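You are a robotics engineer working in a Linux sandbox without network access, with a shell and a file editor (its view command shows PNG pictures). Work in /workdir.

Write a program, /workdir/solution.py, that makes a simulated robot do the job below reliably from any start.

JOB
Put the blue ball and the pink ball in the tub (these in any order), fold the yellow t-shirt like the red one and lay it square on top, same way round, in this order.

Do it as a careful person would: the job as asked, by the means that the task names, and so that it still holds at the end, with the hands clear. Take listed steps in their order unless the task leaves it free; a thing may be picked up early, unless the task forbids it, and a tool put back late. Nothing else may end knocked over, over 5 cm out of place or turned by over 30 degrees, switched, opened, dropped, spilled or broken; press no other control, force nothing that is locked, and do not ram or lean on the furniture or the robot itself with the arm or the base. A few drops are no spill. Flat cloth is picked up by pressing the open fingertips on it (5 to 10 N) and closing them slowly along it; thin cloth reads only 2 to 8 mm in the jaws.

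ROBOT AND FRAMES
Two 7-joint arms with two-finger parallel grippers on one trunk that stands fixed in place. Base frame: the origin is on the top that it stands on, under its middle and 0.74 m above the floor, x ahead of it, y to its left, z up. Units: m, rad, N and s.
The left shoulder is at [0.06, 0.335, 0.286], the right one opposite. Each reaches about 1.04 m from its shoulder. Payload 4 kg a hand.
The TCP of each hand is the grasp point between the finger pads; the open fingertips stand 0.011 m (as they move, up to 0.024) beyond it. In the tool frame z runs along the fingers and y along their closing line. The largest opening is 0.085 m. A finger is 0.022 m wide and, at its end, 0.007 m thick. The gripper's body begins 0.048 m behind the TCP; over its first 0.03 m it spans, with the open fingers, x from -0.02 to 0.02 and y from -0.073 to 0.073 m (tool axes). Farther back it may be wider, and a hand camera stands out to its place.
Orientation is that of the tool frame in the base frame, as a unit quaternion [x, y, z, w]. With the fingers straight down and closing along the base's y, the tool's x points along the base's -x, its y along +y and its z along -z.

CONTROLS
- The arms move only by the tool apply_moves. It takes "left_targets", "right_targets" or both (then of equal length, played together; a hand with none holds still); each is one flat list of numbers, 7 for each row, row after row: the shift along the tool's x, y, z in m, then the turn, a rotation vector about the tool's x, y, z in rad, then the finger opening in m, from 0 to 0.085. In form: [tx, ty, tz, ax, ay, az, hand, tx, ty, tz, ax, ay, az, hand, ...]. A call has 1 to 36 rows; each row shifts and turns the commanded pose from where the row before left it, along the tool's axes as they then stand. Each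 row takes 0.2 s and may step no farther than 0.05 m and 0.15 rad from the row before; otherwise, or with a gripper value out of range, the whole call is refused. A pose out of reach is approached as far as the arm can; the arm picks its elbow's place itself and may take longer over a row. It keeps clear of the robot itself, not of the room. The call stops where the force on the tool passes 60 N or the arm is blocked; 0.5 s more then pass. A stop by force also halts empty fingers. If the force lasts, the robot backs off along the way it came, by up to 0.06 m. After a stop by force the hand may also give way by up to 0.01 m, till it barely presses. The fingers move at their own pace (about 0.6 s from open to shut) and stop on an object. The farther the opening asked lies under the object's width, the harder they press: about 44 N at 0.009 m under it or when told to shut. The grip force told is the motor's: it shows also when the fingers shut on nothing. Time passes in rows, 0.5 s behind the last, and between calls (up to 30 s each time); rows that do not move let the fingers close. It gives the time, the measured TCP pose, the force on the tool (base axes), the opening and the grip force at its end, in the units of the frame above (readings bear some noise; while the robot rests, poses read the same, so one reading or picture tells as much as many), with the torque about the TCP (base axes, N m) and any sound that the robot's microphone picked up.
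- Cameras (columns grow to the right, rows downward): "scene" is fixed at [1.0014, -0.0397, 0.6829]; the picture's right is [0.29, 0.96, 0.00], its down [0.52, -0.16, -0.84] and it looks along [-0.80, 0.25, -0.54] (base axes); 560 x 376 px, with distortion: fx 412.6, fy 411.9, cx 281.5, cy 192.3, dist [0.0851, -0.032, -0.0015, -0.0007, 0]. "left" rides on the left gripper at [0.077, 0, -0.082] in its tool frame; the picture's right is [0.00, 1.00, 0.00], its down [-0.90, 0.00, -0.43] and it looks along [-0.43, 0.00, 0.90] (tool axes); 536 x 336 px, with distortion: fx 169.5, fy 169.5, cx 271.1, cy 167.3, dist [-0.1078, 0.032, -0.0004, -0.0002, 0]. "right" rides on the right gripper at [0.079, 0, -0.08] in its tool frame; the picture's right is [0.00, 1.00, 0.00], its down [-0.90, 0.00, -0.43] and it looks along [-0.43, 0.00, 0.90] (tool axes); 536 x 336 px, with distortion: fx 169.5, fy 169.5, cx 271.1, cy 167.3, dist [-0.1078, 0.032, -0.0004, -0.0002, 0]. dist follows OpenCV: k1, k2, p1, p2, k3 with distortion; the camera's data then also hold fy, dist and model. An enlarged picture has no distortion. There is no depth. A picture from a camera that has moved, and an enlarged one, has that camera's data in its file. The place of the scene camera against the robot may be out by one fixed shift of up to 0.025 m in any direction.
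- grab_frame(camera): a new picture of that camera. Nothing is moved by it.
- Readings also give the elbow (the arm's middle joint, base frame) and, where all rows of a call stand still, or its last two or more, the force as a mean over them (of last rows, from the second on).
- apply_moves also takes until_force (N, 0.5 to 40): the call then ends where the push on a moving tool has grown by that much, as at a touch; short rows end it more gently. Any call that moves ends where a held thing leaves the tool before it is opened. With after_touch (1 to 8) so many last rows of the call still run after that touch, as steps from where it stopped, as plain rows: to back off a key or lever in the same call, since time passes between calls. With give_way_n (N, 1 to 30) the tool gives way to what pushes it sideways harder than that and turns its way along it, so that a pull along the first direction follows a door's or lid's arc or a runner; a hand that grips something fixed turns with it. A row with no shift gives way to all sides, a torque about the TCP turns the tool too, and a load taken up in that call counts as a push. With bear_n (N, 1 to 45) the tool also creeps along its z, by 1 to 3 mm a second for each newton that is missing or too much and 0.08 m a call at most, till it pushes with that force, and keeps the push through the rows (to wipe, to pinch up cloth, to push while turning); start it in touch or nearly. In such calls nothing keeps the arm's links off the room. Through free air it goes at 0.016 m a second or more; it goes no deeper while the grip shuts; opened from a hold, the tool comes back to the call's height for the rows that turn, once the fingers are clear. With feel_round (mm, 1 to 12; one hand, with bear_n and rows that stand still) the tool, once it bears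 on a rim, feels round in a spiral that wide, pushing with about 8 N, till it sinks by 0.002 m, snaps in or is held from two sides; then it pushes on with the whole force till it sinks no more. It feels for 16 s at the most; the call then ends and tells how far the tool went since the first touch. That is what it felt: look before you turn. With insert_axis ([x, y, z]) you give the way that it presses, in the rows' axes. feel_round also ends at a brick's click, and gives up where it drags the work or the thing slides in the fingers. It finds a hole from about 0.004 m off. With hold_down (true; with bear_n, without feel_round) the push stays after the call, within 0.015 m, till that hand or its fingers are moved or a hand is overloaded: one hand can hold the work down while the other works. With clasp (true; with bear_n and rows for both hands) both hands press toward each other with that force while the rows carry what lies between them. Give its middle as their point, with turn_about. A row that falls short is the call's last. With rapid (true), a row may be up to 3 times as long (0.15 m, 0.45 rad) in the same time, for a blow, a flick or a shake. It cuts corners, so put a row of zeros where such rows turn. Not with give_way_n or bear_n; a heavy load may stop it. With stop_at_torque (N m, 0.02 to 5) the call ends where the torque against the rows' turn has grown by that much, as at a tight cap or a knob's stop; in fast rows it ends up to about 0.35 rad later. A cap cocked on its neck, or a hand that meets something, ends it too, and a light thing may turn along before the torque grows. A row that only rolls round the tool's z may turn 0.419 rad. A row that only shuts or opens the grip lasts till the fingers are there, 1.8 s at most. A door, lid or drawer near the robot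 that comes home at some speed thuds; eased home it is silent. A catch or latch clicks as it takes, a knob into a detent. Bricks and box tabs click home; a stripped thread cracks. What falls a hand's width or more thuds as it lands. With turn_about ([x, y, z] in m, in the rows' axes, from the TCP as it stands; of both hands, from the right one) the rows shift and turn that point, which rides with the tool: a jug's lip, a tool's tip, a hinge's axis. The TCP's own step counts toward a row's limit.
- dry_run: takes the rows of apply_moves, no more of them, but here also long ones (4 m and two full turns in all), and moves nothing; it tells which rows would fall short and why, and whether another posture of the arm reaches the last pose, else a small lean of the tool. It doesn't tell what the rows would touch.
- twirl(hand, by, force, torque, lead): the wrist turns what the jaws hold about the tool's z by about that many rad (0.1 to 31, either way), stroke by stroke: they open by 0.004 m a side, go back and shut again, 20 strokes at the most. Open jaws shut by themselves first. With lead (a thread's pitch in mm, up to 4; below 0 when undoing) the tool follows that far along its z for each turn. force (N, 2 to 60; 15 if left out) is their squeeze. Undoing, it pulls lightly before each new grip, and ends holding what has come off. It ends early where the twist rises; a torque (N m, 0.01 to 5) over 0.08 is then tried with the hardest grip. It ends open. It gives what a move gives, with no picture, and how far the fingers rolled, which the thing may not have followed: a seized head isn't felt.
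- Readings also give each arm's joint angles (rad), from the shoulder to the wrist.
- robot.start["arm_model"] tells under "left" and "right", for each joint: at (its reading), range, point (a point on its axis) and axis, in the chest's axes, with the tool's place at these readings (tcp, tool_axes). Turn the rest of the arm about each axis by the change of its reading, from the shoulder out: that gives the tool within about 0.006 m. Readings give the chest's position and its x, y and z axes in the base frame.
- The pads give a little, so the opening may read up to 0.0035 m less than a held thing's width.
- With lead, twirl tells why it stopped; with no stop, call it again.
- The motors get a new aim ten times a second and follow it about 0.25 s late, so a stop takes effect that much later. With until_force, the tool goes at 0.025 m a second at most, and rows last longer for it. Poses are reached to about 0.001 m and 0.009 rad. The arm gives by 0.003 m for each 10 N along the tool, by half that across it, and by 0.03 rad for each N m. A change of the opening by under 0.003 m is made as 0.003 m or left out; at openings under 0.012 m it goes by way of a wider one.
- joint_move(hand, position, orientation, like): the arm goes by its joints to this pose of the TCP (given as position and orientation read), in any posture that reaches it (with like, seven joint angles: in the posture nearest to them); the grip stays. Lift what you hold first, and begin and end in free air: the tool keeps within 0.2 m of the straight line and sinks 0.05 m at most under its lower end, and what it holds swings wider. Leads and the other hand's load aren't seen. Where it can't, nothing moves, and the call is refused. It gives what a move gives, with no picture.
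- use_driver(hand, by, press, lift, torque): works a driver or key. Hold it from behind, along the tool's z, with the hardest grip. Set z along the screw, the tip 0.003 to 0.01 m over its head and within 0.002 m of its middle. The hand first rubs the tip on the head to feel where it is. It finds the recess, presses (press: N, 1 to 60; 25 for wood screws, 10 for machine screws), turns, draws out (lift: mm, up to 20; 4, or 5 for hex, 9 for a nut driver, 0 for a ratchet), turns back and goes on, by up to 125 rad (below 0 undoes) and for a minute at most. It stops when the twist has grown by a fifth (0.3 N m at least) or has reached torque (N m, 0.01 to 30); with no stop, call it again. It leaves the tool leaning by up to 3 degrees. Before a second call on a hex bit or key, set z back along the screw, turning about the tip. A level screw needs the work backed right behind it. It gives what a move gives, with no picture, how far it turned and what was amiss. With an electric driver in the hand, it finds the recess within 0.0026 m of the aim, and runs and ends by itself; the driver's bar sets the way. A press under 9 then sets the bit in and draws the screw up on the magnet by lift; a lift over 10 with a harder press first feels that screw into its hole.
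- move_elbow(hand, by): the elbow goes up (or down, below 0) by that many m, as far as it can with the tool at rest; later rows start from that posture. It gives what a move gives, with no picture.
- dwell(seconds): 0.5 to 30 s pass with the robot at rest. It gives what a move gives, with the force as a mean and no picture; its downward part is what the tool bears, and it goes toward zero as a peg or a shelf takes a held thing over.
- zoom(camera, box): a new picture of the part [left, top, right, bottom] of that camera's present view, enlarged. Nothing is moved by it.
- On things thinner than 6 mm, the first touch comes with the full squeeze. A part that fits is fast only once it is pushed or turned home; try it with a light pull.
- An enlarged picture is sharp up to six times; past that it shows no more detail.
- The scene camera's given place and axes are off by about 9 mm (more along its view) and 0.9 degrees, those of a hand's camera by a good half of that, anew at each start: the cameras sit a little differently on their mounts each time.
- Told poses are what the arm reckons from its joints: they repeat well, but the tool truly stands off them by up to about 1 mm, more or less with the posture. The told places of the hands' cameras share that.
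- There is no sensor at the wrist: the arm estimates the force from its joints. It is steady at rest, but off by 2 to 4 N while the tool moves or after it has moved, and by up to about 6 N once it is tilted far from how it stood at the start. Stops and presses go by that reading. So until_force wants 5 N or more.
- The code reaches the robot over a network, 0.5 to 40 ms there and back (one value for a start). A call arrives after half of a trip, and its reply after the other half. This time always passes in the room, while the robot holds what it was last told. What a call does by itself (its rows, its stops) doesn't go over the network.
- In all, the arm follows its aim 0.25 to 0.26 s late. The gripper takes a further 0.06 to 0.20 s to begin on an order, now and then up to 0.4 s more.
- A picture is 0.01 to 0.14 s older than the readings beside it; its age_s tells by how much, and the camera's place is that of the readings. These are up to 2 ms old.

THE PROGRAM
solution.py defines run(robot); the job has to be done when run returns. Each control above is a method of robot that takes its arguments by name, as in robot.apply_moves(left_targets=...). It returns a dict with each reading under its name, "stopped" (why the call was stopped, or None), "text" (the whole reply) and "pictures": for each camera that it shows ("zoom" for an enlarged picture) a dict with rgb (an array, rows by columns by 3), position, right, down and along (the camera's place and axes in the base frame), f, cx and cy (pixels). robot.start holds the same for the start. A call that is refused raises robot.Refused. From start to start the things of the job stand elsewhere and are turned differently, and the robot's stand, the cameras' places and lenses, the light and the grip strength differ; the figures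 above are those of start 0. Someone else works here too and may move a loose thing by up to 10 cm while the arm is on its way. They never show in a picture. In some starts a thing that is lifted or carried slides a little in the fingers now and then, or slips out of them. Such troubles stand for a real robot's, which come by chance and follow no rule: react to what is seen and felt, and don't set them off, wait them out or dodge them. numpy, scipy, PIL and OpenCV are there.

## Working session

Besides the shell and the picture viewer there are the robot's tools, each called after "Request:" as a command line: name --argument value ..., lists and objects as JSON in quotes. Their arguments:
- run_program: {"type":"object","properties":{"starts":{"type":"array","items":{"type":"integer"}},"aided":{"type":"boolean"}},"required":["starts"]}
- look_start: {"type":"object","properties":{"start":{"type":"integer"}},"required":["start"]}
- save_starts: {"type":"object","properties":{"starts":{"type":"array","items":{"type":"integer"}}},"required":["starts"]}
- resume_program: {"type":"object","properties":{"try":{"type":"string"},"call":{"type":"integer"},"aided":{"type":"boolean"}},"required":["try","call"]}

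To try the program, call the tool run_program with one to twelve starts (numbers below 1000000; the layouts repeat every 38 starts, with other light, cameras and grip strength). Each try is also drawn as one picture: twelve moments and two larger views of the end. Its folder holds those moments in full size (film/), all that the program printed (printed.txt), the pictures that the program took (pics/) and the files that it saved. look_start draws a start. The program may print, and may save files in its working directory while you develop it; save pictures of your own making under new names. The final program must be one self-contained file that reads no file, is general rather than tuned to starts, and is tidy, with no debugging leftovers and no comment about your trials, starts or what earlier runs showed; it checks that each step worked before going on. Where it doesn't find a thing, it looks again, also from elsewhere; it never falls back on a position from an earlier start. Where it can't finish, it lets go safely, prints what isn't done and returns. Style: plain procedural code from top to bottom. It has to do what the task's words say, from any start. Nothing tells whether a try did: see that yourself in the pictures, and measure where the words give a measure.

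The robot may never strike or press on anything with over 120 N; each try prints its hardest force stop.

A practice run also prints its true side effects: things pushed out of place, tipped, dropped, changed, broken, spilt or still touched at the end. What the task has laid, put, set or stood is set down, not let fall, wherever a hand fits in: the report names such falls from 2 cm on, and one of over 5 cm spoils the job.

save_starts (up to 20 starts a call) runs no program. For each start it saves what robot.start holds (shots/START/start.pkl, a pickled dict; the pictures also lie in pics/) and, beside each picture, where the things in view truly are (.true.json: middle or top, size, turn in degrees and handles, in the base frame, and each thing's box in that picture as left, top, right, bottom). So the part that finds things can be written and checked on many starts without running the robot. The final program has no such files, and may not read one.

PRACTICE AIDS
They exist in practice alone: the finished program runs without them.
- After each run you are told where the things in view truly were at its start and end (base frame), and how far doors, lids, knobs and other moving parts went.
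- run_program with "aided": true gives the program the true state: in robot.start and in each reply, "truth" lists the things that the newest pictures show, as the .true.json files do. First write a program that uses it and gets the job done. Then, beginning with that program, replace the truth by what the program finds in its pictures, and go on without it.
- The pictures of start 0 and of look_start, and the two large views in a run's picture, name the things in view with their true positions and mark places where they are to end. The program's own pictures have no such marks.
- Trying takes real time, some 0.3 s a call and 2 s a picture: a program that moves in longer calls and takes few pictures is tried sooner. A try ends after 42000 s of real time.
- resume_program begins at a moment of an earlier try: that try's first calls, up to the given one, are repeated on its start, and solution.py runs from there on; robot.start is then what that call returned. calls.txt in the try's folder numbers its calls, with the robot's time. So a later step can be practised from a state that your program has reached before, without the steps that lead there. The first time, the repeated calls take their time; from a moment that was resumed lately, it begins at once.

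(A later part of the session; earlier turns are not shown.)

```bash
cd /workdir; sed -n 420,850p solution.py
```

```text
def area(patch):
    return len(patch) * CELL ** 2


def in_frame(points, origin, degrees):
    """Points as distances along a heading and to its left."""
    return (points - origin[:2]) @ np.stack([unit(degrees), unit(degrees + 90)], 1)


def from_frame(points, origin, degrees):
    return origin[:2] + np.asarray(points) @ np.stack([unit(degrees), unit(degrees + 90)])


def box_round(patch):
    middle, sides, turn = cv2.minAreaRect(patch.astype(np.float32))
    return np.array([*middle, turn + 90 * (sides[1] > sides[0]), max(sides) + CELL, min(sides) + CELL])


def find_shirt(picture, z=0.005):
    """The yellow shirt: its outline, its patch and the patch of its print."""
    seen = chart(picture, z)
    for outline in outlines((seen['yellow'] | seen['blue']) & (MAP[..., 0] < S['edge'] + 0.02), 0.005)[:4]:
        inside = cv2.dilate(filled(outline).astype(np.uint8), disc(0.002)) > 0
        if area(MAP[inside & seen['yellow']]) > 0.008:
            outline = outlines(inside)[0][:, 0]
            return {'outline': MAP[outline[:, 1], outline[:, 0]], 'patch': MAP[inside], 'print': MAP[inside & seen['blue']]}
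    return None


def find_ball(picture, colour):
    """The middle of the roundest ball-sized patch of a colour that is not a print on a shirt."""
    seen, balls = chart(picture, BALL_HEIGHT / 2), []
    for outline in outlines(seen[colour])[:6]:
        inside = filled(outline)
        box = box_round(MAP[inside])
        ring = (cv2.dilate(inside.astype(np.uint8), disc(0.02)) > 0) & ~inside
        cloth = (seen['red'] | seen['yellow'])[ring].mean()
        if 0.033 < box[4] < 0.065 and box[3] < 0.085 and cloth < 0.25:
            balls.append((size(box[3:] - BALL_HEIGHT) + 0.2 * cloth, MAP[inside].mean(0)))
    return min(balls, key=lambda ball: ball[0])[1] if balls else None


def find_tub(picture):
    """The box round the tub's rim. Balls in it may hide parts of the rim."""
    teal = chart(picture, TUB_HEIGHT)['teal']
    parts = sorted((teal & filled(outline) for outline in outlines(cv2.dilate(teal.astype(np.uint8), disc(0.012)))[:5]), key=np.sum)
    box = box_round(MAP[parts[-1]]) if parts else np.zeros(5)
    return box if 0.12 < box[3] < 0.16 and 0.062 < box[4] < 0.1 else None


def find_top(picture, colour, z):
    """The patch of a folded shirt that lies on top of the pile."""
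    seen = chart(picture, z)
    found = outlines(seen[colour] & (MAP[..., 1] > 0.05))
    return MAP[filled(cv2.convexHull(found[0]))] if found and cv2.contourArea(found[0]) * CELL ** 2 > 0.015 else None


def find_pile(picture):
    """The box of the pile with its height, heading away from the collar: there the corners are cut away, and at the other end lies the print."""
    for colour, z in (('red', PILE_HEIGHT), ('yellow', PACKET_HEIGHT)):
        patch = find_top(picture, colour, z)
        if patch is None:
            continue
        box = box_round(patch)
        blue = MAP[chart(picture, z)['blue']]
        blue = blue[(abs(in_frame(blue, box, box[2])) < box[3:] / 2).all(1)]
        if area(patch) > 0.8 * box[3] * box[4] and 0.15 < box[4] < box[3] < 0.27 and area(blue) > 0.001:
            return np.r_[box[:2], nearest(nearest(box[2], heading(blue.mean(0) - box[:2]), 90), 90), box[3:], z]
    return None


def find_edge(picture):
    """How far ahead the table ends."""
    floor = cv2.morphologyEx(chart(picture, 0)['floor'].astype(np.uint8), cv2.MORPH_OPEN, disc(0.014)) > 0
    floor = (floor & (MAP[..., 0] > 0.2))[:, abs(MAP[0, :, 1] - 0.15) < 0.45]
    return np.median(MAP[floor.argmax(0), 0, 0][floor.any(0)]) if floor.any(0).sum() > 100 else None


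def find_slant(picture, place):
    """The table's open edge near a place on it, however it runs: the heading from it on to the table, and its distance along that."""
    floor = cv2.morphologyEx(chart(picture, 0)['floor'].astype(np.uint8), cv2.MORPH_OPEN, disc(0.024)) > 0
    floor, ways = MAP[floor & (size(MAP - place) < 0.4)], np.arange(-180, 180, 0.5)
    if area(floor) < 0.03:
        return None
    reaches = (cv2.convexHull(floor.astype(np.float32))[:, 0] @ unit(ways)).max(0)
    best = (place @ unit(ways) - reaches).argmax()
    return ways[best], reaches[best]


def corners(outline):
    """For each point of an outline: how unlike the corner of a cut piece it is, and the way into the cloth."""
    outline = gaussian_filter1d(outline, 1, axis=0, mode='wrap')
    back, ahead = (np.stack([np.roll(outline, way * k, 0) - outline for k in range(2, 21)]) for way in (1, -1))
    arms = [side[-1] / size(side[-1])[:, None] for side in (back, ahead)]
    bent = sum(abs(np.einsum('kni,ni->kn', side, line[:, ::-1] * [1, -1])).mean(0) for side, line in zip((back, ahead), arms))
    angle = np.degrees(np.arccos(np.clip((arms[0] * arms[1]).sum(1), -1, 1)))
    inward = (arms[0] + arms[1]) / (size(arms[0] + arms[1])[:, None] + 1e-9)
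    inside = [cv2.pointPolygonTest(outline.astype(np.float32), tuple(p), False) > 0 for p in outline + 0.012 * inward]
    return np.where(inside, bent / 0.002 + np.maximum(abs(angle - 85) - 15, 0) / 15, np.inf), inward


def open_area():
    """How much of the table the shirt covers at least once it has fallen open."""
    return np.interp(S['edge'], [0.34, 0.46], [0.05, 0.068])


def find_hem(shirt, slack):
    """The two corners of the hem, left and right as seen from the collar, if the shirt has such a straight and square end."""
    patch, outline, found = shirt['patch'], shirt['outline'], []
    depth = np.interp(area(patch), [0.055, 0.09], [0.05, 0.09])
    for way in range(0, 360, 3) if area(patch) > open_area() else ():
        u, v = in_frame(patch, patch.mean(0), way).T
        end, rim = u > u.max() - depth, outline[in_frame(outline, patch.mean(0), way)[:, 0] > u.max() - 0.8 * depth]
        width = np.ptp(v[end])
        flaw = 1 - area(patch[end]) / (depth * width) + 4 * max(0.29 - width, width - 0.34, 0) + 3 * max(abs(v[end].mean()) - 0.015, 0)
        ends = rim[[(rim @ unit(way + turn)).argmax() for turn in (52, -52)]]
        if area(shirt['print']) < 0.003 or size(in_frame(shirt['print'].mean(0), ends.mean(0), way) + [0.22, 0]) < 0.06:
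            found.append((flaw, ends))
    flaw, ends = min(found, key=lambda hem: hem[0], default=(1, None))
    return ends if flaw < slack else None


# ---------------------------------------------------------------- looking

def hand_for(place):
    return 'left' if place[1] > 0.2 else 'right'


def round_foot(hand, place):
    """A waypoint in front of the arm's own foot, if the way to a place leads past that."""
    crossing = (S[hand][1] - S['shoulder'][hand][1]) * (place[1] - S['shoulder'][hand][1]) < 0 and min(S[hand][0], place[0]) < 0.3
    return pose([0.34, S['shoulder'][hand][1], max(S[hand][2], 0.25)]) if crossing else raised(hand)


def view(place, reach, turn=0, hand=None):
    """An enlarged picture of the table round a place, from a hand held above it."""
    place, hand = np.array(place[:2]), hand or hand_for(place)
    yaw = turn + (20 if place[1] > 0.4 else 0)
    spots = np.array([viewpoint([place[0] + ahead, place[1], 0.48], [*(place - 0.155 * unit(yaw)), 0], yaw) for ahead in (0, 0.03, 0.06, 0.1)])
    spot = spots[np.maximum(arm(hand, spots)[1].max(1), 0.005).argmin()]
    spot[6] = OPEN
    ways = {side: [raised(side), aside(side), aside(side), aside(side)] for side in HANDS if size(S[side][:2] - place) < 0.42 and not holds_cloth(side)}
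    move(**{**ways, hand: [raised(hand), round_foot(hand, spot), spot, spot]})
    S['wide'] = photo(hand)
    picture = enlarged(hand, S['wide'], np.c_[from_frame(reach * np.array([[0.7, 1], [0.7, -1], [-0.7, 1], [-0.7, -1]]), place, yaw), np.zeros(4)])
    return {**picture, 'position': np.r_[from_frame(-S['offset'].get(hand, np.zeros(2)), picture['position'], yaw), picture['position'][2]]}


def find(finder, near, reach=0.36):
    """Look for a thing near a place, then from the sides, then all over the table."""
    for place, turn in [(near, 0), (near, 40), (near, -40)] + [(place, 0) for place in S['sweep']]:
        found = finder(view(place, reach, turn))
        if found is not None:
            return found
        reach = 0.42
    return None


# ---------------------------------------------------------------- balls

def box_gap(boxes, points):
    """How far boxes are from the nearest of some points; below 0 where one is inside."""
    gap, (c, s) = np.inf, unit(boxes[..., 2])
    for point in points:
        x, y = np.moveaxis(point - boxes[..., :2], -1, 0)
        along, across = abs(x * c + y * s) - boxes[..., 3] / 2, abs(y * c - x * s) - boxes[..., 4] / 2
        gap = np.minimum(gap, np.hypot(np.maximum(along, 0), np.maximum(across, 0)) + np.minimum(np.maximum(along, across), 0))
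    return gap


def rim(box):
    steps = np.linspace(-0.5, 0.5, 9)
    return from_frame([p for a in steps for b in (-0.5, 0.5) for p in ([a, b], [b, a])] * box[3:], box, box[2])


def grasp_pose(hand, place, z, yaws, near=()):
    """The easiest pose at a place that has one of these yaws and keeps the open fingers off the points near it."""
    yaw, tilt = (grid.ravel() for grid in np.meshgrid(nearest(np.array(yaws), outward(hand, place)), np.arange(-20, 41, 5.0)))
    q = np.c_[np.tile([*place[:2], z], (len(yaw), 1)), yaw, (tilt * unit(yaw)).T, 0 * yaw]
    room = box_gap(np.c_[q[:, :2], yaw + 90, np.tile([0.11, 0.025], (len(yaw), 1))], near)
    cost = ((arm(hand, q)[1] * 400) ** 2).sum(1) + (tilt / 20) ** 2 + ((yaw - S[hand][3]) / 120) ** 2 + (np.maximum(0.025 - room, 0) * 150) ** 2
    return q[cost.argmin()]


def backed(q, distance, grip=np.nan):
    return np.r_[q[:3] - distance * axes(q)[:, 2], q[3:6], grip]


def holds_ball(hand):
    return reading(hand, 'grip_width') > BALL_HEIGHT - 0.007


def take_ball(hand, colour, ball, near):
    for _ in range(3):
        q = grasp_pose(hand, ball, 0.013, np.arange(0, 360, 15.0), near)
        move(**{hand: [raised(hand), backed(q, 0.13, OPEN), backed(q, 0.08), backed(q, 0.08)]})
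        seen = find_ball(photo(hand), colour)
        if seen is None or size(seen - ball) > 0.15:
            return False
        ball, shift = seen, size(seen - ball)
        if shift < 0.02:
            q[:2] = ball
            if move(**{hand: [backed(q, 0.06), backed(q, 0)]}, until_force=15):
                move(**{hand: [pose(lean=q[4:6], grip=BALL_HEIGHT - 0.011), pose(lean=q[4:6]), backed(q, 0.1)]})
            return holds_ball(hand)
    return False


def set_ball_in_tub(hand, tub, other):
    """Lower the held ball into the end of the tub that is farther from the other ball."""
    for _ in range(3):
        end = max((from_frame([a, 0], tub, tub[2]) for a in (-0.033, 0.033)), key=lambda p: size(p - other))
        q = grasp_pose(hand, end, TUB_HEIGHT - 0.001, [tub[2], tub[2] + 180])
        above = backed(q, 0.13) - np.r_[0.04 * unit(q[3]), np.zeros(5)]
        move(**{hand: [raised(hand), above, above]})
        seen = find_tub(photo(hand))
        if not holds_ball(hand):
            return
        if seen is None:
            continue
        tub, shift = seen, seen[:2] - tub[:2]
        if size(shift) < 0.02:
            q[:2] += shift
            move(**{hand: backed(q, 0.045)})
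            move(**{hand: backed(q, 0)}, until_force=8)
            move(**{hand: [pose(lean=q[4:6], grip=0.065), pose(lean=q[4:6]), backed(q, 0.1)]})
            return
    put_down(hand)


def put_down(hand):
    move(**{hand: [pose(S['taken from'], 0.12), pose(z=0.05)]})
    move(**{hand: pose(z=0.013)}, until_force=8)
    move(**{hand: [pose(grip=OPEN), pose(), raised(hand)]})


def in_tub(ball, tub):
    return box_gap(tub, [ball]) < -0.01


def tub_and_balls(picture):
    things = find_tub(picture), {colour: find_ball(picture, colour) for colour in ('blue', 'pink')}, find_pile(picture)
    return None if things[0] is None or any(ball is None for ball in things[1].values()) else things


def put_balls_in_tub():
    for _ in range(8):
        found = find(tub_and_balls, S['sweep'][0], 0.42)
        if found is None:
            return False
        tub, balls, pile = found
        S['tub'], hand = tub, hand_for(tub)
        left_over = sorted((colour for colour in balls if not in_tub(balls[colour], tub)), key=lambda colour: -size(balls[colour] - tub[:2]))
        if not left_over:
            return True
        S['taken from'] = balls.pop(left_over[0])
        other, = balls.values()
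        things = np.concatenate([rim(box[:5]) for box in (tub, np.r_[other, 0, 0.045, 0.045], pile) if box is not None])
        if take_ball(hand, left_over[0], S['taken from'], things):
            set_ball_in_tub(hand, tub, other)
    return False


# ---------------------------------------------------------------- moving the pile and the tub
# Only the left hand reaches the pile where it stands. So it is slid round the left arm's foot to a station, and pushed back at the end.

def station():
    return np.array([np.clip(S['edge'] - 0.06, 0.265, 0.29), 0.21])


def lane():
    return min(station()[0] + 0.015, S['edge'] - 0.055)


def slide_pile(marks):
    """Press the open fingertips on the pile, as near its middle as they reach, and take it through some poses, cutting the corners a little."""
    way, options = stretched(marks, np.ceil(size(np.diff(marks, axis=0) * [1, 1, 0.002]) / 0.02 + 0.01)), []
    way[1:-1] = gaussian_filter1d(way, 1.5, axis=0, mode='nearest')[1:-1]
    for ahead, turn, tilt in product((0.0, 0.02, 0.04), range(-140, 81, 20), range(-30, 31, 5)):
        places, yaws = [from_frame(ahead * unit(turn), box, box[2]) for box in way], way[:, 2] + turn
        q = np.c_[places, PILE_HEIGHT - 0.005 + 0 * yaws, yaws, (tilt * unit(yaws)).T, OPEN + 0 * yaws]
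        options.append(((max(arm('left', q)[1].max(), q[:, 0].max() + 0.035 - S['edge']) * 400) ** 2 + (tilt / 15) ** 2 + (ahead / 0.02) ** 2, q))
    q = min(options, key=lambda option: option[0])[1]
    if move([raised('left'), backed(q[0], 0.09, OPEN), backed(q[0], 0.03), q[0]], [raised('right')] + [aside('right')] * 3, step=[0.045, 0.045, 0.03, 0.015]):
        move(left=list(q), step=0.025, rows=[6] + [1] * (len(q) - 1), bear_n=12)
        S['pile'] = np.r_[way[-1], S['pile'][3:]]
    move(left=backed(S['left'], 0.08), step=0.03)


def turn_pile(pile, to):
    """Turn the pile, with a fingertip low against each of its ends, near opposite corners. Clockwise, the left hand has to keep off its own foot."""
    ways, count, sense = {}, int(abs(pile[2] - to) / 10) + 2, np.sign(to - pile[2])
    turns = np.r_[pile[2], np.linspace(pile[2], to, count), to]
    middles = np.c_[pile[0] + 0 * turns, np.interp(turns, [pile[2] - 40, pile[2]], [0.14, pile[1]])]
    reaches = 0.124 + np.r_[0.03, np.zeros(count), 0.018]
    for hand, side in zip(HANDS, (1, -1)):
        leans = [(0, 6 - 12 * side) if sense > 0 else -26 * unit(turn / 2) if side > 0 else (20, 0) for turn in turns]
        way = [pose(from_frame([side * reach, sense * side * 0.06], place, turn), 0.007, turn, lean, 0)
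               for reach, place, turn, lean in zip(reaches, middles, turns, leans)]
        ways[hand] = [raised(hand), backed(way[0], 0.13), *way, backed(way[-1], 0.13)]
    move(**ways, step=[0.045, 0.045, 0.035] + [0.015] * (count + 1) + [0.045])


def push_pile(hand, pile, side, half, goal):
    """Push the pile to a goal with the open fingertips low against one side. They set out square to it, and steer it gently to the goal's heading."""
    centre, face = pile[:2], pile[2] + side
    marks = [(centre, face, 0.06), (centre, face, 0.006)]
    while (ahead := (goal[:2] - centre) @ unit(face)) > 0.003:
        turn = np.clip(goal[2] + side - face, -3, 3)
        aslant = np.clip(nearest(heading(goal[:2] - centre) - face, 0), -19 - 3.5 * min(turn, 0), 19 - 3.5 * max(turn, 0))
        centre, face = centre + min(ahead, 0.018) * unit(face + aslant), face + turn
        marks.append((centre, face, 0.006))
    yaw = nearest(face, outward(hand, pile), 180) - face
    options = [np.array([pose(place - (half + gap) * unit(way), (tilt - 46) / 3500, yaw + way, tilt * unit(way), OPEN)
                         for place, way, gap in marks + [(centre, face, 0.026)]]) for tilt in range(26, 55, 7)]
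    q = min(options, key=lambda q: max(arm(hand, q)[1][:, :2].max(), 0.003))
    other = HANDS[hand == 'left']
    ways = {other: [raised(other), aside(other) + np.r_[0, 0.2 * (other == 'left'), 0.1, np.zeros(4)], pose(), pose()],
            hand: [raised(hand), pose(q[0, :2] - 0.03 * unit(face), 0.16, q[0, 3], grip=OPEN), backed(q[0], 0.05), q[0]]}
    if move(**ways, step=[0.045, 0.045, 0.045, 0.02]):
        move(**{hand: list(q[1:])}, step=0.021)
    move(**{hand: [backed(S[hand], 0.05), pose(z=0.17)]})


def push_tub(tub, shift):
    """Push the tub along its length with two fingertips, as nearly by a shift as that goes."""
    face = nearest(tub[2], heading(shift), 180)
    way = unit(np.clip(heading(shift), face - 10, face + 10))
    start = tub[:2] - (tub[3] / 2 + 0.006) * unit(face)
    end = start + (shift @ way) * way
    above = pose(start - 0.022 * unit(face), 0.12, nearest(face, outward('left', tub), 180), grip=0.035)
    if move(left=[raised('left'), above, pose(z=0.06)]) and move(left=pose(z=0.012), until_force=10):
        move(left=[pose(start), pose(end), pose(end - 0.015 * unit(face))], step=0.015)
    move(left=raised('left'))


def see_pile(near):
    """Find the pile, and look again from right above it if it was elsewhere than thought."""
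    S['pile'] = find(find_pile, near, 0.34)
    if S['pile'] is not None and size(S['pile'][:2] - near[:2]) > 0.05:
        S['pile'] = find(find_pile, S['pile'], 0.34)
    return S['pile']


def move_tub(place):
    """Push the tub until it is level with a place."""
    for _ in range(4):
        tub = find(find_tub, S['tub'], 0.3)
        if tub is None:
            break
        S['tub'], shift = tub, place - tub[:2]
        if abs(shift @ unit(tub[2])) < 0.015:
            return True
        push_tub(tub, shift)
        S['tub'] = place
    return False


def bring_pile():
    """Push the tub out of the way, slide the pile out from beside the arm's foot, and then to its station, turning its collar to the right."""
    near = np.array([lane(), S['home'][1]]) if 'home' in S else SWEEP[0] - [0.1, 0]
    for _ in range(7):
        pile, near = see_pile(near), station()
        if pile is None or pile[5] != PILE_HEIGHT:
            break
        if 'home' not in S:
            S['tub'] = tub = find(find_tub, S['tub'], 0.3)
            if tub is None:
                break
            roomy = np.r_[pile[0], max(pile[1], min(pile[1] + 0.02, 0.535)), np.clip(5, pile[2] - 14, pile[2] + 14)]
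            S['home'], S['tub home'] = pile[:3] if S['aslant'] else roomy, tub[:2]
            way = unit(np.clip(90, nearest(tub[2], 90, 180) - 10, nearest(tub[2], 90, 180) + 10))
            if tub[0] > pile[0] and not move_tub(tub[:2] + way * max(S['home'][1] + 0.22 - tub[1], 0) / way[1]):
                break
        if pile[1] > 0.35 and pile[0] < lane() - 0.03:
            near = np.array([lane(), min(pile[1] + 0.02, S['home'][1])])
            slide_pile([pile[:3], [*near, S['home'][2]]])
        elif pile[1] > 0.35:
            slide_pile([pile[:3], [lane(), near[1] + 0.05, 90], [*near, 90]])
        elif size(pile[:2] - near) > 0.025 or abs(pile[2] - 90) > 7:
            slide_pile([pile[:3], [near[0], near[1] + abs(pile[2] - 90) / 500, (pile[2] + 90) / 2], [*near, 90]])
        else:
            return True
    return False


def put_pile_back():
    """Turn the pile back and push it home, first past the arm's foot and then in beside it. Then push the tub back too."""
    home, near = S['home'], station() if S['pile'] is None else S['pile']
    if S['aslant']:
        across, corner = 180, np.r_[home[:2], max(home[2], 168)]
    else:
        across, corner = 0, np.array([station()[0], min(home[1], 0.645), np.clip(home[2], -3, 8)])
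    for _ in range(8):
        pile = see_pile(near)
        if pile is None:
            break
        shift, near = home[:2] - pile[:2], pile[:2]
        if abs(pile[2] - 90) < 58 and pile[1] < 0.35:
            turn_pile(pile, abs(across - 10))
        elif pile[1] < corner[1] - 0.025 and pile[0] > 0.22:
            near = corner
            push_pile('right', pile, 90 - across, 0.088, corner)
        elif shift[0] < -0.024:
            near = home
            push_pile('left', pile, 180, 0.096, home)
        else:
            return move_tub(S['tub home']) and size(shift) < 0.04
    return False


# ---------------------------------------------------------------- spreading the shirt
# Which way a sleeve is likely to lie after each kind of move.

SLEEVE_SIDE = {'lay': [-1, -0.3], 'unroll': [1, -0.15], 'shake': [1, 0], 'second shake': [0, 1]}


def middle():
    """The middle of the free part of the table."""
    return np.array([min(S['edge'] - 0.125, 0.28), -0.02])


def see_shirt():
    hand = 'left' if holds_cloth('right') else 'right'
    place = np.array([S['edge'] / 2 + 0.03, 0.03 if hand == 'left' else 0])
    for turn, shift in ((0, 0), (25, 0.12), (-25, -0.15)):
        found = find_shirt(view(place + [0, shift], 0.39, turn, hand))
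        if found is not None:
            return found
```

```bash
cd /workdir; sed -n 850,1320p solution.py
```

```text
            return found
    return None


def calibrate(hand, place):
    """Find by how much a hand's camera is off: the shirt's print seems to move when the camera is turned round above it."""
    turns = outward(hand, place) + np.array([75, -75]) * (1 if hand == 'right' else -1)
    shirts = [find_shirt(view(place, 0.24, turn, hand)) for turn in turns]
    if all(shirt is not None and area(shirt['print']) > 0.003 for shirt in shirts):
        first, second = (shirt['print'].mean(0) for shirt in shirts)
        offset = np.linalg.solve(np.stack([unit(turns + a) @ [1, -1] for a in (0, 90)], 1), first - second)
        if size(offset) < 0.025:
            S['offset'][hand] = offset


def on_table(place):
    return np.array([min(place[0], S['edge'] - 0.022), place[1]])


def height_under(place):
    return PILE_HEIGHT if S['pile'] is not None and box_gap(S['pile'], [place[:2]]) < 0.02 else 0


def let_go(hands=HANDS):
    """Lower what the hands hold, open them and lift them off."""
    empty = [hand for hand in hands if S[hand][6] == 0 and not holds_cloth(hand)]
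    if empty:
        move(**{hand: [pose(grip=0.03), raised(hand), aside(hand)] for hand in empty})
    hands = [hand for hand in hands if holds_cloth(hand)]
    if any(S[hand][2] > 0.1 for hand in hands):
        shift = middle() - np.mean([S[hand][:2] for hand in hands], 0)
        move(**{hand: pose(S[hand][:2] + shift, 0.06) for hand in hands})
    if hands:
        back = max(np.mean([S[hand][0] for hand in hands]) - S['edge'] + 0.05, 0)
        move(**{hand: [pose([S[hand][0] - back], height_under(S[hand]) + 0.008), pose(grip=0.04), pose(), pose(z=0.11)] for hand in hands}, step=[0.03, 1, 1, 0.04])


def corner_spot(shirt, hand, cost, depth=0.016):
    """Where and which way to pinch the best corner that a hand can reach."""
    flaw, inward = corners(shirt['outline'])
    spots = shirt['outline'] + depth * inward
    cost = np.minimum(flaw, 6) + cost + 100 * np.isinf(flaw) + 200 * np.maximum(spots[:, 0] - S['edge'] + 0.025, 0)
    for _ in range(8):
        i = cost.argmin()
        if pinch_poses({hand: (on_table(spots[i]), nearest(heading(inward[i]), outward(hand, spots[i]), 180))})[1] < 12:
            break
        cost[size(spots - spots[i]) < 0.04] += 100
    return on_table(spots[i]), heading(inward[i])


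def trail(twist=0):
    """Lift the shirt in the right hand till it hangs free, and lay it down drawn out long, away from the table's edge."""
    first, last, z = (np.interp(S['edge'], [0.33, 0.46], ends) for ends in ([0.16, 0.21], [0.22, 0.42], [0.59, 0.53]))
    start, end = np.array([first, 0.12]), np.array([last, -0.32])
    way = [pose(z=0.25), pose(start, z, np.clip(S['right'][3] + twist, -75, 145)), pose(),
           pose(start + 0.25 * (end - start), 0.36), pose(start + 0.8 * (end - start), 0.12), pose(end, 0.07)]
    if not move(right=way, rows=[1, 1, 4, 1, 1, 1]):
        let_go()


def draw_out(shirt, cost):
    """Draw the shirt out by one corner. The right hand keeps hold."""
    let_go()
    place, inward = corner_spot(shirt, 'right', cost, 0.013)
    twist = nearest(np.interp(S['edge'], [0.33, 0.46], [-12, 5]) - inward, 0)
    if pinch({'right': (place, nearest(inward, 45 - twist / 2, 180))}, 0.03):
        trail(twist)


def pair_heading():
    return nearest(heading(S['left'][:2] - S['right'][:2]), 90)


def carry(way, span, **options):
    """Move both hands, a span apart, through waypoints (their middle, their height, the heading from right to left)."""
    start, ways = pair_heading(), {hand: [] for hand in HANDS}
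    marks = np.array([[*(S['left'][:3] + S['right'][:3]) / 2, start]] + [[*place, z, turn] for place, z, turn in way])
    parts = np.maximum(np.ceil(abs(np.diff(marks[:, 3])) / 20), 1)
    for x, y, z, turn in np.transpose([np.interp(np.arange(1, parts.sum() + 1), np.r_[0, np.cumsum(parts)], column) for column in marks.T]):
        for hand, side in zip(HANDS, (1, -1)):
            place = [x, y] + side * span / 2 * unit(turn)
            ways[hand].append(pose(place, z, np.clip(S[hand][3] + turn - start, *outward(hand, place) + np.array([-150, 150]))))
    return move(**ways, **options) and all(holds_cloth(hand) for hand in HANDS)


def share_out(places, up):
    """Give two places on the hem to the hands. Also gives the heading between the hands that will bring the collar to the right."""
    choices = []
    for left, right in (places, places[::-1]):
        start = nearest(heading(left - right), 90)
        final = 180 * (nearest(up - start, 0) > 0)
        spots = {hand: (place, nearest(up + 90, (outward(hand, place) + outward(hand, middle()) - final + start) / 2, 180))
                 for hand, place in zip(HANDS, (left, right))}
        choices.append((pinch_poses(spots)[1] + ((start - 90) / 60) ** 2 + (abs(start - final) > 135), spots, final))
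    return min(choices, key=lambda choice: choice[0])[1:]


def shake_out(spots):
    """Pinch with the hands that are free, hang the shirt between both hands and lay it down towards the robot. The right hand keeps hold."""
    done = pinch({hand: (place, nearest(inward, outward(hand, place), 180)) for hand, (place, inward) in spots.items()}, 0.035)
    if done:
        span = np.interp(size(S['left'][:3] - S['right'][:3]), [0.22, 0.3, 0.39], [0.25, 0.315, 0.43])
        front, here = min(S['edge'] - 0.02, 0.43), (S['left'][:2] + S['right'][:2]) / 2
        way = [([front, 0], 0.44, 90)] * 2 + [([front - 0.02, 0], 0.33, 90), ([front - 0.14, 0], 0.22, 90), ([max(front - 0.29, 0.15), 0], 0.05, 90)]
        done = carry([(here, 0.16, pair_heading())] + way, span, step=0.04)
    let_go(['left'] if done else HANDS)


def unroll(shirt, box):
    """Shake out a shirt that is folded or rolled lengthwise by one of its long sides, so that a sleeve drops out."""
    way, choices = nearest(box[2], 90, 180), []
    u, v = in_frame(shirt['outline'], box, way).T
    for side in (1, -1) if box[0] > 0.235 else (-1,):
        places = [on_table(shirt['outline'][(side * v - (abs(u - at) > 0.02)).argmax()] - side * 0.013 * unit(way + 90)) for at in (0.14, -0.14)]
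        choices.append({hand: (place, nearest(way, outward(hand, place), 180)) for hand, place in zip(HANDS, places)})
    let_go()
    shake_out(min(choices, key=lambda spots: max(pinch_poses(spots)[1], 15)))


def lay_from_hem(hem):
    """Hang the shirt from the corners of its hem and draw it flat along the table, collar to the right and the same side up."""
    across, up = (hem[0] - hem[1]) / size(hem[0] - hem[1]), heading(hem[0] - hem[1]) + 90
    places = [on_table(corner - side * 0.02 * across + 0.02 * unit(up)) for corner, side in zip(hem, (1, -1))]
    let_go()
    spots, turn = share_out(places, up)
    if pinch(spots):
        start, x = pair_heading(), np.interp(S['edge'], [0.33, 0.4], [0.235, 0.28])
        hang = np.array([np.interp(S['edge'], [0.33, 0.41], [0.22, 0.29]), -0.2])
        span, here = np.clip(0.272, *size(places[0] - places[1]) + np.array([0, 0.03])), np.mean(places, 0)
        way = [(here + 0.06 * unit(up), 0.14, start), ((here + hang) / 2 + 0.04 * unit(up), 0.36, (2 * start + turn) / 3)] + [(hang, 0.46, turn)] * 4
        if carry(way, span):
            carry([(hang + [0, 0.03], 0.4, turn), ([(hang[0] + x) / 2, 0.02], 0.16, turn), ([x, 0.13], 0.05, turn), ([x, 0.19], 0.02, turn)], span, step=0.035)
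    let_go()


def extents(along, across, stations):
    """Where a patch begins and ends along one direction, at stations across it."""
    return np.transpose([[cut.min(initial=0), cut.max(initial=0)] for cut in (along[abs(across - at) < 0.004] for at in stations)])


def collar_tips(patch):
    """The two tips of the collar of a patch that is given along and across the shirt."""
    hull = cv2.convexHull(patch.astype(np.float32))[:, 0]
    across = patch[patch[:, 0] < patch[:, 0].min() + 0.035, 1].mean()
    return max(np.stack([hull, np.roll(hull, 1, 0)], 1), key=lambda ends: min(across - ends[0, 1], ends[1, 1] - across))


def gauge(shirt, first=-0.11, far_side=0.0):
    """Measure a shirt that lies front up, collar to the right. Its print marks the middle, and its sides the way to the hem."""
    if shirt is None or area(shirt['print']) < 0.003:
        return None
    way = 90
    for _ in range(3):
        g = {'frame': (shirt['print'].mean(0), way), 'across': np.linspace(-0.09, 0.09, 13)}
        u, v = in_frame(shirt['patch'], *g['frame']).T
        g['top'], g['hem'] = extents(u, v, g['across'])
        g['neck'] = collar_tips(np.c_[u, v])[:, 1].mean()
        g['along'] = np.linspace(first, np.median(g['hem']) - 0.03, 12)
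        g['far'], g['near'] = extents(v, u, g['along'])
        side = g['near'] + far_side * (g['far'] - g['near'])
        way += np.clip(np.degrees(np.median((side[6:] - side[:6]) / (g['along'][6] - g['along'][0] + 1e-9))), -15, 15)
    return g


def lies_flat(shirt, slack):
    """Whether the shirt lies open and front up, with its collar to the right. Its far side may hang over the table's edge."""
    g = gauge(shirt, 0.0)
    if g is None or abs(g['frame'][1] - 90) > 15 or g['frame'][0][0] > S['edge'] - 0.025:
        return False
    on_top = g['frame'][0][0] - g['across'] < S['edge'] - 0.025
    overhang = from_frame(np.c_[g['along'], g['far']], *g['frame'])[:, 0] > S['edge'] - 0.012
    flaws = [0.168 - g['hem'][on_top].min(), 0.145 + g['top'][on_top].max(), 0.18 + np.median(g['top'][on_top]),
             0.14 - g['near'].min(), 0.152 - np.median(g['near']), 0.138 + g['far'][~overhang].max(initial=-1)]
    return max(flaws) < slack


def spread_shirt():
    """Work the shirt flat, front up. Held by a sleeve, its farthest corner is one of the hem. Hung between these two, the other sleeve hangs
    lowest. Hung between both sleeves, it shows its hem. If it then comes to lie face down, all that is done again from the other sleeve."""
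    last, lays = None, 0
    while S['reply']['time'] < PATIENCE:
        shirt = see_shirt()
        if shirt is None:
            if holds_cloth('right'):
                trail()
            let_go()
            shirt = find(find_shirt, middle())
        if shirt is None or last == 'lay' and lies_flat(shirt, 0.008 * (lays - 1)):
            return shirt
        outline, box, held = shirt['outline'], box_round(shirt['patch']), holds_cloth('right')
        hem = find_hem(shirt, 0.25 if last == 'second shake' else 0.16)
        rolled = last == 'shake' and area(shirt['patch']) < 0.9 * open_area() if held else last != 'lay' and box[3] > max(0.35, 1.6 * box[4])
        if hem is not None and (last != 'lay' or lays < 3 and area(shirt['print']) > 0.001):
            last, lays = 'lay', lays + 1 if last == 'lay' else 1
            lay_from_hem(hem)
        elif rolled and abs(unit(box[2])[1]) > 0.7:
            last = 'unroll'
            unroll(shirt, box)
        elif held and last == 'draw':
            last = 'shake'
            shake_out({'left': corner_spot(shirt, 'left', -100 * size(outline - S['right'][:2]))})
        elif held and last == 'shake' and outline[(outline @ [1, 0.05]).argmax(), 1] > -0.01:
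            last = 'second shake'
            shake_out({'left': corner_spot(shirt, 'left', -100 * outline @ [1, 0.05])})
        else:
            draw_out(shirt, -100 * outline @ SLEEVE_SIDE.get(last, [0, 0]))
            last = 'draw'
    let_go()
    return None


# ---------------------------------------------------------------- folding
# The ways of the hands are lists of (distance, height).

SHOULDER_WIDTH, HEM_WIDTH = 0.182, 0.168
TUCK = [(0.03, 0.06), (0.09, 0.125), (0.15, 0.14), (0.15, 0.14), (0.07, 0.052), (0.015, 0.022), (0.005, 0.012)]
PAGE = [(-0.29, 0.06), (-0.22, 0.08), (-0.14, 0.09), (-0.075, 0.125), (-0.03, 0.168), (0.005, 0.187), (0.05, 0.155), (0.073, 0.11), (0.084, 0.062)]


def release(way):
    """Open both hands a little and stroke the pinched cloth flat as they leave."""
    return move(**{hand: [pose(grip=0.025), pose(), pose(S[hand][:2] + 0.035 * way, S[hand][2] + 0.002), pose(z=S[hand][2] + 0.09)] for hand in HANDS},
                step=[1, 1, 0.02, 0.045])


def tuck(g, at_hem, at_shoulder, side):
    """Lift one side along its fold line, and set it down so that the flap and the sleeve trail in underneath. The near side also draws the shirt off the table's edge."""
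    way = g['frame'][1]
    places = {'left': from_frame([np.interp(at_hem, g['across'], g['hem']) - 0.02, at_hem], *g['frame']),
              'right': from_frame([np.interp(at_shoulder, g['across'], g['top']) + 0.03, at_shoulder], *g['frame'])}
    if not pinch({hand: (place, nearest(way, outward(hand, place), 180)) for hand, place in places.items()}):
        return False
    inward, ways = unit(way - 90 * side), {}
    for hand, apart, room in zip(HANDS, (0.004, -0.004), (0.195, 0.222)):
        draw = max(places[hand][0] + room - S['edge'], 0) * (side > 0)
        steps = TUCK - np.outer([0, 0, 0, 0, 0, 0.4, 1], [draw, 0])
        ways[hand] = [pose(places[hand] + apart * unit(way) + a * inward, z) for a, z in steps]
    return move(**ways, step=0.03, rows=[1, 1, 1, 2, 1, 1, 1]) and all(holds_cloth(hand) for hand in HANDS) and release(-inward)


def fold_sides():
    """Tuck both sides under, evenly about the collar. Gives the measures of the strip."""
    line = SHOULDER_WIDTH / 2 - 0.005
    g = gauge(see_shirt(), 0.0)
    if g is None:
        return None
    neck = np.interp(g['neck'], [-0.015, 0.015, 0.03, 0.04], [-0.015, 0.015, 0.015, -0.01])
    if not tuck(g, np.median(g['near'][-3:]) - 0.167 + HEM_WIDTH / 2, neck + line, 1):
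        return None
    g = gauge(see_shirt())
    if g is None or not tuck(g, np.median(g['near'][-4:]) - HEM_WIDTH + 0.012, np.clip(g['neck'], -0.025, 0.025) - line, -1):
        return None
    return gauge(see_shirt(), far_side=0.5)


def abreast(far, near, way, near_hand, yaws):
    """Spots for the two hands side by side, on a shirt that lies along a heading."""
    return {hand: (near if hand == near_hand else far, way - 90 + yaw) for hand, yaw in zip(HANDS, yaws)}


def pinch_strip(g, at, inset, width, near_hand, yaws):
    """Pinch the strip near both its sides. Gives the place between the hands and their span."""
    far, near = from_frame([[at, np.interp(at, g['along'], side)] for side in (g['far'] + inset, g['near'] - inset)], *g['frame'])
    if not pinch(abreast(far, near, g['frame'][1], near_hand, yaws), width, 0.002):
        return None, None
    return (far + near) / 2, size(S['left'][:2] - S['right'][:2]) + 0.004


def make_room(g, slack):
    """Draw the strip away by its shoulders, to make room for the pile at its hem."""
    end = np.minimum(station() - [0, 0.54], S['edge'] - 0.088)
    for _ in range(3):
        here, span = pinch_strip(g, np.interp([-0.06, 0.06], g['across'], g['top']).mean() + 0.027, 0.02, 0.03, 'left', (55, -15))
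        if here is not None and carry([(here - [0, 0.03], 0.04, 180), (end + [0, 0.03], 0.04, 180), (end, 0.014, 180)], span, step=0.03):
            release(unit(-90))
        let_go()
        g = gauge(see_shirt(), far_side=0.5)
        if not is_strip(g, slack):
            break
        if g['frame'][0][1] < end[1] + 0.19:
            return True
    return False


def fold_onto_pile(g, pile):
    """Draw the middle of the strip over the pile. The pile stops the hem, so the lower half turns over like a page, and the upper half follows."""
    here, span = pinch_strip(g, 0.03, 0.014, 0.036, *S['abreast'])
    if here is None:
        return False
    along, first = unit(pile[2]), max(in_frame(here, pile, pile[2])[0] + 0.01, -0.33)
    turn = nearest(pile[2] - 90, pair_heading(), 180)
    return carry([(pile[:2] + a * along, z, turn) for a, z in [(first, 0.02)] + PAGE], span, step=0.03) and release(along)


def is_strip(g, slack):
    """Whether both sides are tucked under, straight and evenly about the collar."""
    if g is None:
        return False
    width, centre = g['near'] - g['far'], (g['near'] + g['far']) / 2
    flaws = [0.157 - np.median(width[:6]), 0.14 - np.sort(width)[1], width.max() - 0.184, abs(centre).max() - 0.022, abs(g['neck'] - centre[0]) - 0.016,
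             0.19 - g['hem'][3:-3].min(), g['top'][3:-3].max() + 0.15]
    return max(flaws) < slack


def gauge_packet(pile):
    """Measure the folded shirt along and across the pile: its sides, its fold, the tips of its collar, its shoulders and what it leaves uncovered."""
    seen = chart(view(pile, 0.26), 0.052)
    found = outlines(seen['yellow'] | seen['blue'], 0.005)
    yellow = outlines(seen['yellow'] & filled(found[0])) if found else []
    if not yellow:
        return None
    hull = filled(cv2.convexHull(np.concatenate(yellow)))
    uncovered = area(MAP[(seen['red'] | seen['blue']) & ~hull & (size(MAP - pile[:2]) < 0.2)])
    patch, hull = (in_frame(MAP[mask], pile, pile[2]) for mask in (filled(found[0]), hull))
    tips = collar_tips(patch)
    frame = tips.mean(0), heading(tips[1] - tips[0]) - 90
    sides = extents(*in_frame(patch, *frame).T[::-1], [0.026])[:, 0]
    p = {'tips': tips, 'shoulders': from_frame(np.c_[[0.024, 0.024], np.clip(sides + [0.02, -0.02], [-0.085, 0.05], [-0.05, 0.085])], *frame),
         'fold': extents(*hull.T, np.linspace(-0.06, 0.05, 5))[1], 'uncovered': uncovered}
    p['far'], p['near'] = extents(*patch.T[::-1], np.linspace(-0.07, 0.09, 9))
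    return p


def packet_shift(p):
    """How far the shoulders should go to lie over the lower half and the pile."""
    upper, middle = p['shoulders'][:, 1].mean(), (p['far'] + p['near']) / 2
    lower = 2 * middle[1:3].mean() - 0.7 * upper - 0.3 * middle[-2:].mean()
    goal = 0.7 * lower + 0.3 * (upper - p['tips'][:, 1].mean())
    return np.array([-np.clip((p['fold'].mean() + p['tips'][:, 0].mean()) / 1.15, 0, 0.035), np.clip(goal, -0.013, 0.013) - upper])


def is_neat(p):
    if p is None:
        return False
    edges = np.r_[abs(p['far'][1:] + 0.089), abs(p['near'][1:] - 0.089), abs(p['fold'] - 0.11), abs(p['tips'][:, 0] + 0.114)]
    ragged = max(np.median(p['far']) - p['far'].min(), p['near'].max() - np.median(p['near']))
    length = p['fold'].mean() - p['tips'][:, 0].mean()
    return edges.max() < 0.023 and ragged < 0.013 and abs(p['tips'][:, 1].mean()) < 0.022 and 0.205 < length < 0.25 and p['uncovered'] < 0.0025


def pinch_shoulders(p, pile):
    far, near = from_frame(np.maximum(p['shoulders'], [-0.088, -1]), pile, pile[2])
    done = pinch(abreast(far, near, pile[2], *S['abreast']), 0.028, 0, PILE_HEIGHT)
    return ((far + near) / 2, size(far - near) + 0.003) if done else (None, None)


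def square_up(p, pile):
    """Lift the upper half by its shoulders and lay it down straight."""
    here, span = pinch_shoulders(p, pile)
    if here is None:
        return False
    (along, across), start = packet_shift(p), pair_heading()
    turn = start - np.degrees(across / 0.19)
    way = [([0.012, 0], 0.085, start), ([0.012, across], 0.085, turn), ([along + 0.01, across], 0.054, turn)]
    return carry([(from_frame(shift, here, pile[2]), z, turn) for shift, z, turn in way], span, step=0.015) and release(-0.7 * unit(pile[2]))


def clear_pile(pile):
    """Draw the shirt off the pile, and slide the pile out of the way of another go."""
    for _ in range(4):
        yellow = MAP[chart(view(pile, 0.26), PILE_HEIGHT + 0.01)['yellow']]
        yellow = yellow[(abs(in_frame(yellow, pile, pile[2])) < [0.09, 0.06]).all(1)]
        if area(yellow) < 0.0005:
            break
        place = yellow[size(yellow - from_frame([-0.06, 0], pile, pile[2])).argmin()]
        if pinch({'right': (place, 0)}, 0.04, 0, PILE_HEIGHT):
            move(right=[pose(z=0.2), pose(middle(), 0.3), pose([middle()[0] - 0.02, -0.27], 0.1)], step=0.035)
        let_go()
    pile = see_pile(pile)
    if pile is not None and pile[5] == PILE_HEIGHT:
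        slide_pile([pile[:3], [pile[0], 0.26, pile[2]], [lane(), min(S['home'][1], 0.6), S['home'][2]]])


# ---------------------------------------------------------------- the job

def lay_on_pile(slack):
    """Fold the strip on to the pile at its station and square it up. Tells whether it lies neatly."""
    pile = S['pile']
    for _ in range(3):
        g = gauge(see_shirt(), far_side=0.5)
        if not is_strip(g, slack) or fold_onto_pile(g, pile):
            break
        let_go()
    p = gauge_packet(pile)
    for _ in range(2):
        if p is None or abs(p['tips'][:, 0] + 0.114).max() > 0.045 or size(packet_shift(p)) < (0.018 if is_neat(p) else 0.004):
            break
        square_up(p, pile)
        let_go()
        p = gauge_packet(pile)
    return is_neat(p)


def fold_shirt():
    """Spread the shirt, tuck its sides under and fold it on to the pile. What turns out badly is done again."""
    slack = 0
    while (shirt := spread_shirt()) is not None:
        for hand in HANDS:
            if hand not in S['offset']:
                calibrate(hand, shirt['print'].mean(0))
        g = fold_sides()
        if is_strip(g, slack) and make_room(g, slack + 0.006):
            if not bring_pile():
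                return False
            if lay_on_pile(slack + 0.012):
                return True
            if S['reply']['time'] > PATIENCE - 300:
                break
            clear_pile(S['pile'])
        let_go()
        slack = min(slack + 0.001, 0.005)
    return False


def work_aslant(way, edge):
    """Set up the work for a table that runs off to the right, with the wall along its far side. In a mirror image, turned nearly along
    the table, the pile lies to the left of the shirt as it does on a table ahead. The hands keep off the wall as they do off an edge."""
    back = edge + TABLE_DEPTH
    centre = from_frame([back - 0.282, -0.33], np.zeros(2), way)
    turn = np.array([[*unit(way - 10), 0], [*unit(way - 100), 0], UP])
    use_frame(turn, [0.28, 0, 0] - turn[:, :2] @ centre)
    off_wall = -turn[:, :2] @ unit(way)
    S.update(edge=0.41, sweep=SWEEP, tub=in_work(np.r_[S['tub'][:2], 0]), wall=(off_wall, off_wall @ S['shift'] + 0.05 - back),
             rest={'left': (0.03, 0.33, 45), 'right': (0.29, -0.26, 90)}, abreast=('left', (30, 0)))


def do_job(undone):
    """The steps in their order. What is still to be done stands in the set undone."""
    tubs = [tub for tub in map(find_tub, S['robot'].start['pictures'].values()) if tub is not None]
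    S['aslant'] = bool(tubs) and tubs[0][1] < 0
    if S['aslant']:
        S.update(wall=(UP, -np.inf), sweep=np.outer([0.75, 0.9, 0.55], tubs[0][:2]), rest={hand: S[hand][[0, 1, 3]] for hand in HANDS})
    if not put_balls_in_tub():
        return
    undone.discard(BALLS)
    if not S['aslant']:
        S['edge'] = find_edge(S['wide']) or find(lambda _: find_edge(S['wide']), SWEEP[1])
    elif slant := find(lambda _: find_slant(S['wide'], S['sweep'][2]), S['sweep'][2]):
        work_aslant(*slant)
    if S['edge'] is not None and fold_shirt():
        undone.discard(SHIRT)
    if 'home' in S:
        undone.add(PLACES)
        if put_pile_back():
            undone.discard(PLACES)
        if S['pile'] is None or S['pile'][5] != PACKET_HEIGHT:
            undone.add(SHIRT)
        if not put_balls_in_tub():
            undone.add(BALLS)


def run(robot):
    begin(robot)
    undone = {BALLS, SHIRT}
    try:
        do_job(undone)
    except robot.Refused as refusal:
        print('A call was refused:', refusal)
    if S['edge'] is not None:
        let_go()
    move(**{hand: raised(hand, 0.25) for hand in HANDS})
    for what in sorted(undone):
        print('Not done:', what)
```

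```bash
cd /workdir; grep -n "square\|REL\|stage\|STAGE" runs/064_start196/log.txt | head -60; wc -l runs/064_start196/*.txt; sed -n 1,81p dev/devlib.py
```

```text
49:STAGE balls True 54
50:STAGE edge 0.47400000000000003 54
129:STAGE spread True 165
201:STAGE strip True 247
217:STAGE room True 267
272:STAGE bring True 328
294:STAGE page True 353
306:REL box [[-103, -98], [104, -87], [105, 91], [-93, 99]] top 0.075
307:REL centre [2, 3, 53] corners [[-97, -32, 47], [-75, 34, 51], [-52, 30, 58], [-35, 4, 48]] neck [-111, -23, 45]
320:STAGE square True 378
332:REL box [[-112, -92], [95, -86], [93, 95], [-102, 108]] top 0.075
333:REL centre [-3, 4, 53] corners [[-96, -32, 47], [-76, 34, 49], [-54, 27, 59], [-37, 3, 48]] neck [-117, -4, 42]
348:STAGE square True 406
360:REL box [[63, -95], [73, 85], [-117, 113], [-134, -87]] top 0.073
361:REL centre [-29, 1, 52] corners [[-121, -32, 42], [-96, 33, 48], [-75, 24, 58], [-62, -1, 48]] neck [-131, 5, 15]
362:STAGE neat False 415
471:STAGE spread True 560
509:STAGE strip True 606
525:STAGE room True 626
549:STAGE bring True 647
567:STAGE page True 671
579:REL box [[-99, -98], [108, -78], [101, 81], [-112, 77]] top 0.083
580:REL centre [1, -3, 56] corners [[-86, -37, 54], [-90, 8, 53], [-28, 33, 55], [-30, -2, 63]] neck [-112, -2, 42]
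581:STAGE neat True 681
675:STAGE back True 784
682:REL box [[105, -81], [101, 81], [-112, 77], [-99, -96]] top 0.083
683:REL centre [2, -2, 56] corners [[-86, -37, 53], [-90, 10, 53], [-27, 33, 55], [-30, -2, 63]] neck [-112, -2, 41]
  324 runs/064_start196/calls.txt
  688 runs/064_start196/log.txt
    0 runs/064_start196/printed.txt
 1012 total

import time, pickle, os
def log(*a):
    with open('log.txt', 'a') as f: print(*a, file=f)

def note(part):
    r = S['reply']; n = len(next(iter(part.values())))
    full = {h: part.get(h, np.tile(S[h], (n, 1))) for h in HANDS}
    st = strain(full)
    log(f"[t={r['time']:.1f} n={n-1} real {time.time()-S.get('t0', time.time()):.0f}s strain {st.max():.3f}@{np.unravel_index(st.argmax(), st.shape)[1]}]", r['stopped'] or '')
    S['t0'] = time.time()
    for h, P in part.items():
        m = measured(h, P[-1, 3]); k = S['real'][h]
        log(f"     {h[0].upper()} {np.round(P[-1,:3],3).tolist()} yaw {P[-1,3]:.0f} lean {np.round(P[-1,4:6]).tolist()} err {np.round((m-P[-1,:6])[:3]*1000).tolist()} w={r[k+'_grip_width']} F={r[k+'_wrist_force']} q7={np.degrees(r[k+'_joint angles'][6])*(1 if h=='right' else -1):.0f} elb {np.round(in_work(r[k+'_elbow'])-arm(h,P[-1:])[0][0,8],2).tolist()} j {np.round(r[k+'_joint angles'][:3],1).tolist()}")
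    extra = [l for l in r['text'].split('\n') if not l.startswith(('time', 'left_', 'right_', 'chest', 'left joints', 'right joints'))]
    if extra: log('   ', extra)

def variant(n, tag):
    for k in range(999):
        try:
            os.makedirs(f'/workdir/dev/lock/{tag}_{k}'); print('VARIANT', k % n); log('VARIANT', k % n); return k % n
        except FileExistsError: pass

def truth(name, r=None):
    return [t for t in (r or S['robot'].start)['truth'] if t['name'] == name and 'centre' in t][0]

def shirt(r=None):
    try: t = truth('yellow t-shirt', r or S['seen'])
    except (IndexError, KeyError): log('SHIRT not seen'); return
    log('SHIRT', t['centre'], t['own_corners'], 'neck', t['neck'], 'open', t['lies_open'], 'top', t['top_z'])
    return t

def overview(c, r=0.27, h='right', z=0.45, yaw=None):
    c = np.array([c[0], c[1], 0.0]); s = 1 if h == 'right' else -1
    move(**{h: viewpoint(c + [0, -0.05 * s, z], c, 90 * s if yaw is None else yaw)})
    p = photo(h); shirt()
    return enlarged(h, p, [c + [r, r, 0], c - [r, r, 0]])

def pair(c, z, ang, d):
    """left and right poses of a two-hand hold; ang is the heading from right to left"""
    return np.r_[np.array(c) + unit(ang) * d / 2, z], np.r_[np.array(c) - unit(ang) * d / 2, z]


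def top(c, h='right', z=0.0, r=(0.2, 0.3), yaw=0):
    move(**{h: [pose(z=max(S[h][2], z + 0.1)), viewpoint([c[0] + 0.05, c[1], 0.42], [c[0] - 0.06, c[1], z], yaw)]})
    p = photo(h); shirt()
    return enlarged(h, p, [[c[0] + r[0], c[1] + r[1], z], [c[0] - r[0], c[1] - r[1], z]])


def pile_truth():
    for t in S['seen'].get('truth', []):
        if t['name'] == 'folded red t-shirt': S['red'] = t; log('RED', t['centre'], t['yaw'])
        if t['name'] == 'folded green t-shirt': log('GREEN', t['centre'], t['yaw'])

def report():
    pile_truth(); t = shirt(); log('PIC', S['zooms'])
    if t and 'red' in S:
        r = S['red']; o = np.array(r['centre'][:2]); a = r['yaw'] - 90
        f = lambda p: np.round(np.r_[in_frame(np.array(p[:2]), o, a), p[2]] * 1000).astype(int).tolist()
        log('REL box', [f(c)[:2] for c in t['corners']], 'top', t['top_z'])
        log('REL centre', f(t['centre']), 'corners', [f(c) for c in t['own_corners']], 'neck', f(t['neck']))

def side(c):
    enlarged('scene', photo('scene'), [[c[0] + d, c[1] + e, z] for d in (-0.12, 0.12) for e in (-0.15, 0.15) for z in (0, 0.1)])
def stage(name, ok=None):
    log('STAGE', name, ok, round(S['reply']['time'])); print(name, ok, round(S['reply']['time']), end='; ')
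    return ok

def rays(picture, pixels):
    matrix = np.array([[picture['f'], 0, picture['cx']], [0, picture.get('fy', picture['f']), picture['cy']], [0, 0, 1.0]])
    lens = np.array(picture['dist'] if picture.get('dist') is not None else [0] * 5, float)
    flat = cv2.undistortPointsIter(np.array(pixels, float).reshape(-1, 1, 2), matrix, lens, None, None, (3, 40, 1e-6))[:, 0]
    d = flat @ [picture['right'], picture['down']] + picture['along']
    return d / size(d)[:, None]


def on_plane(picture, pixels, z):
    d = rays(picture, pixels)
    return picture['position'] + d * ((z - picture['position'][2]) / d[:, 2:])
```

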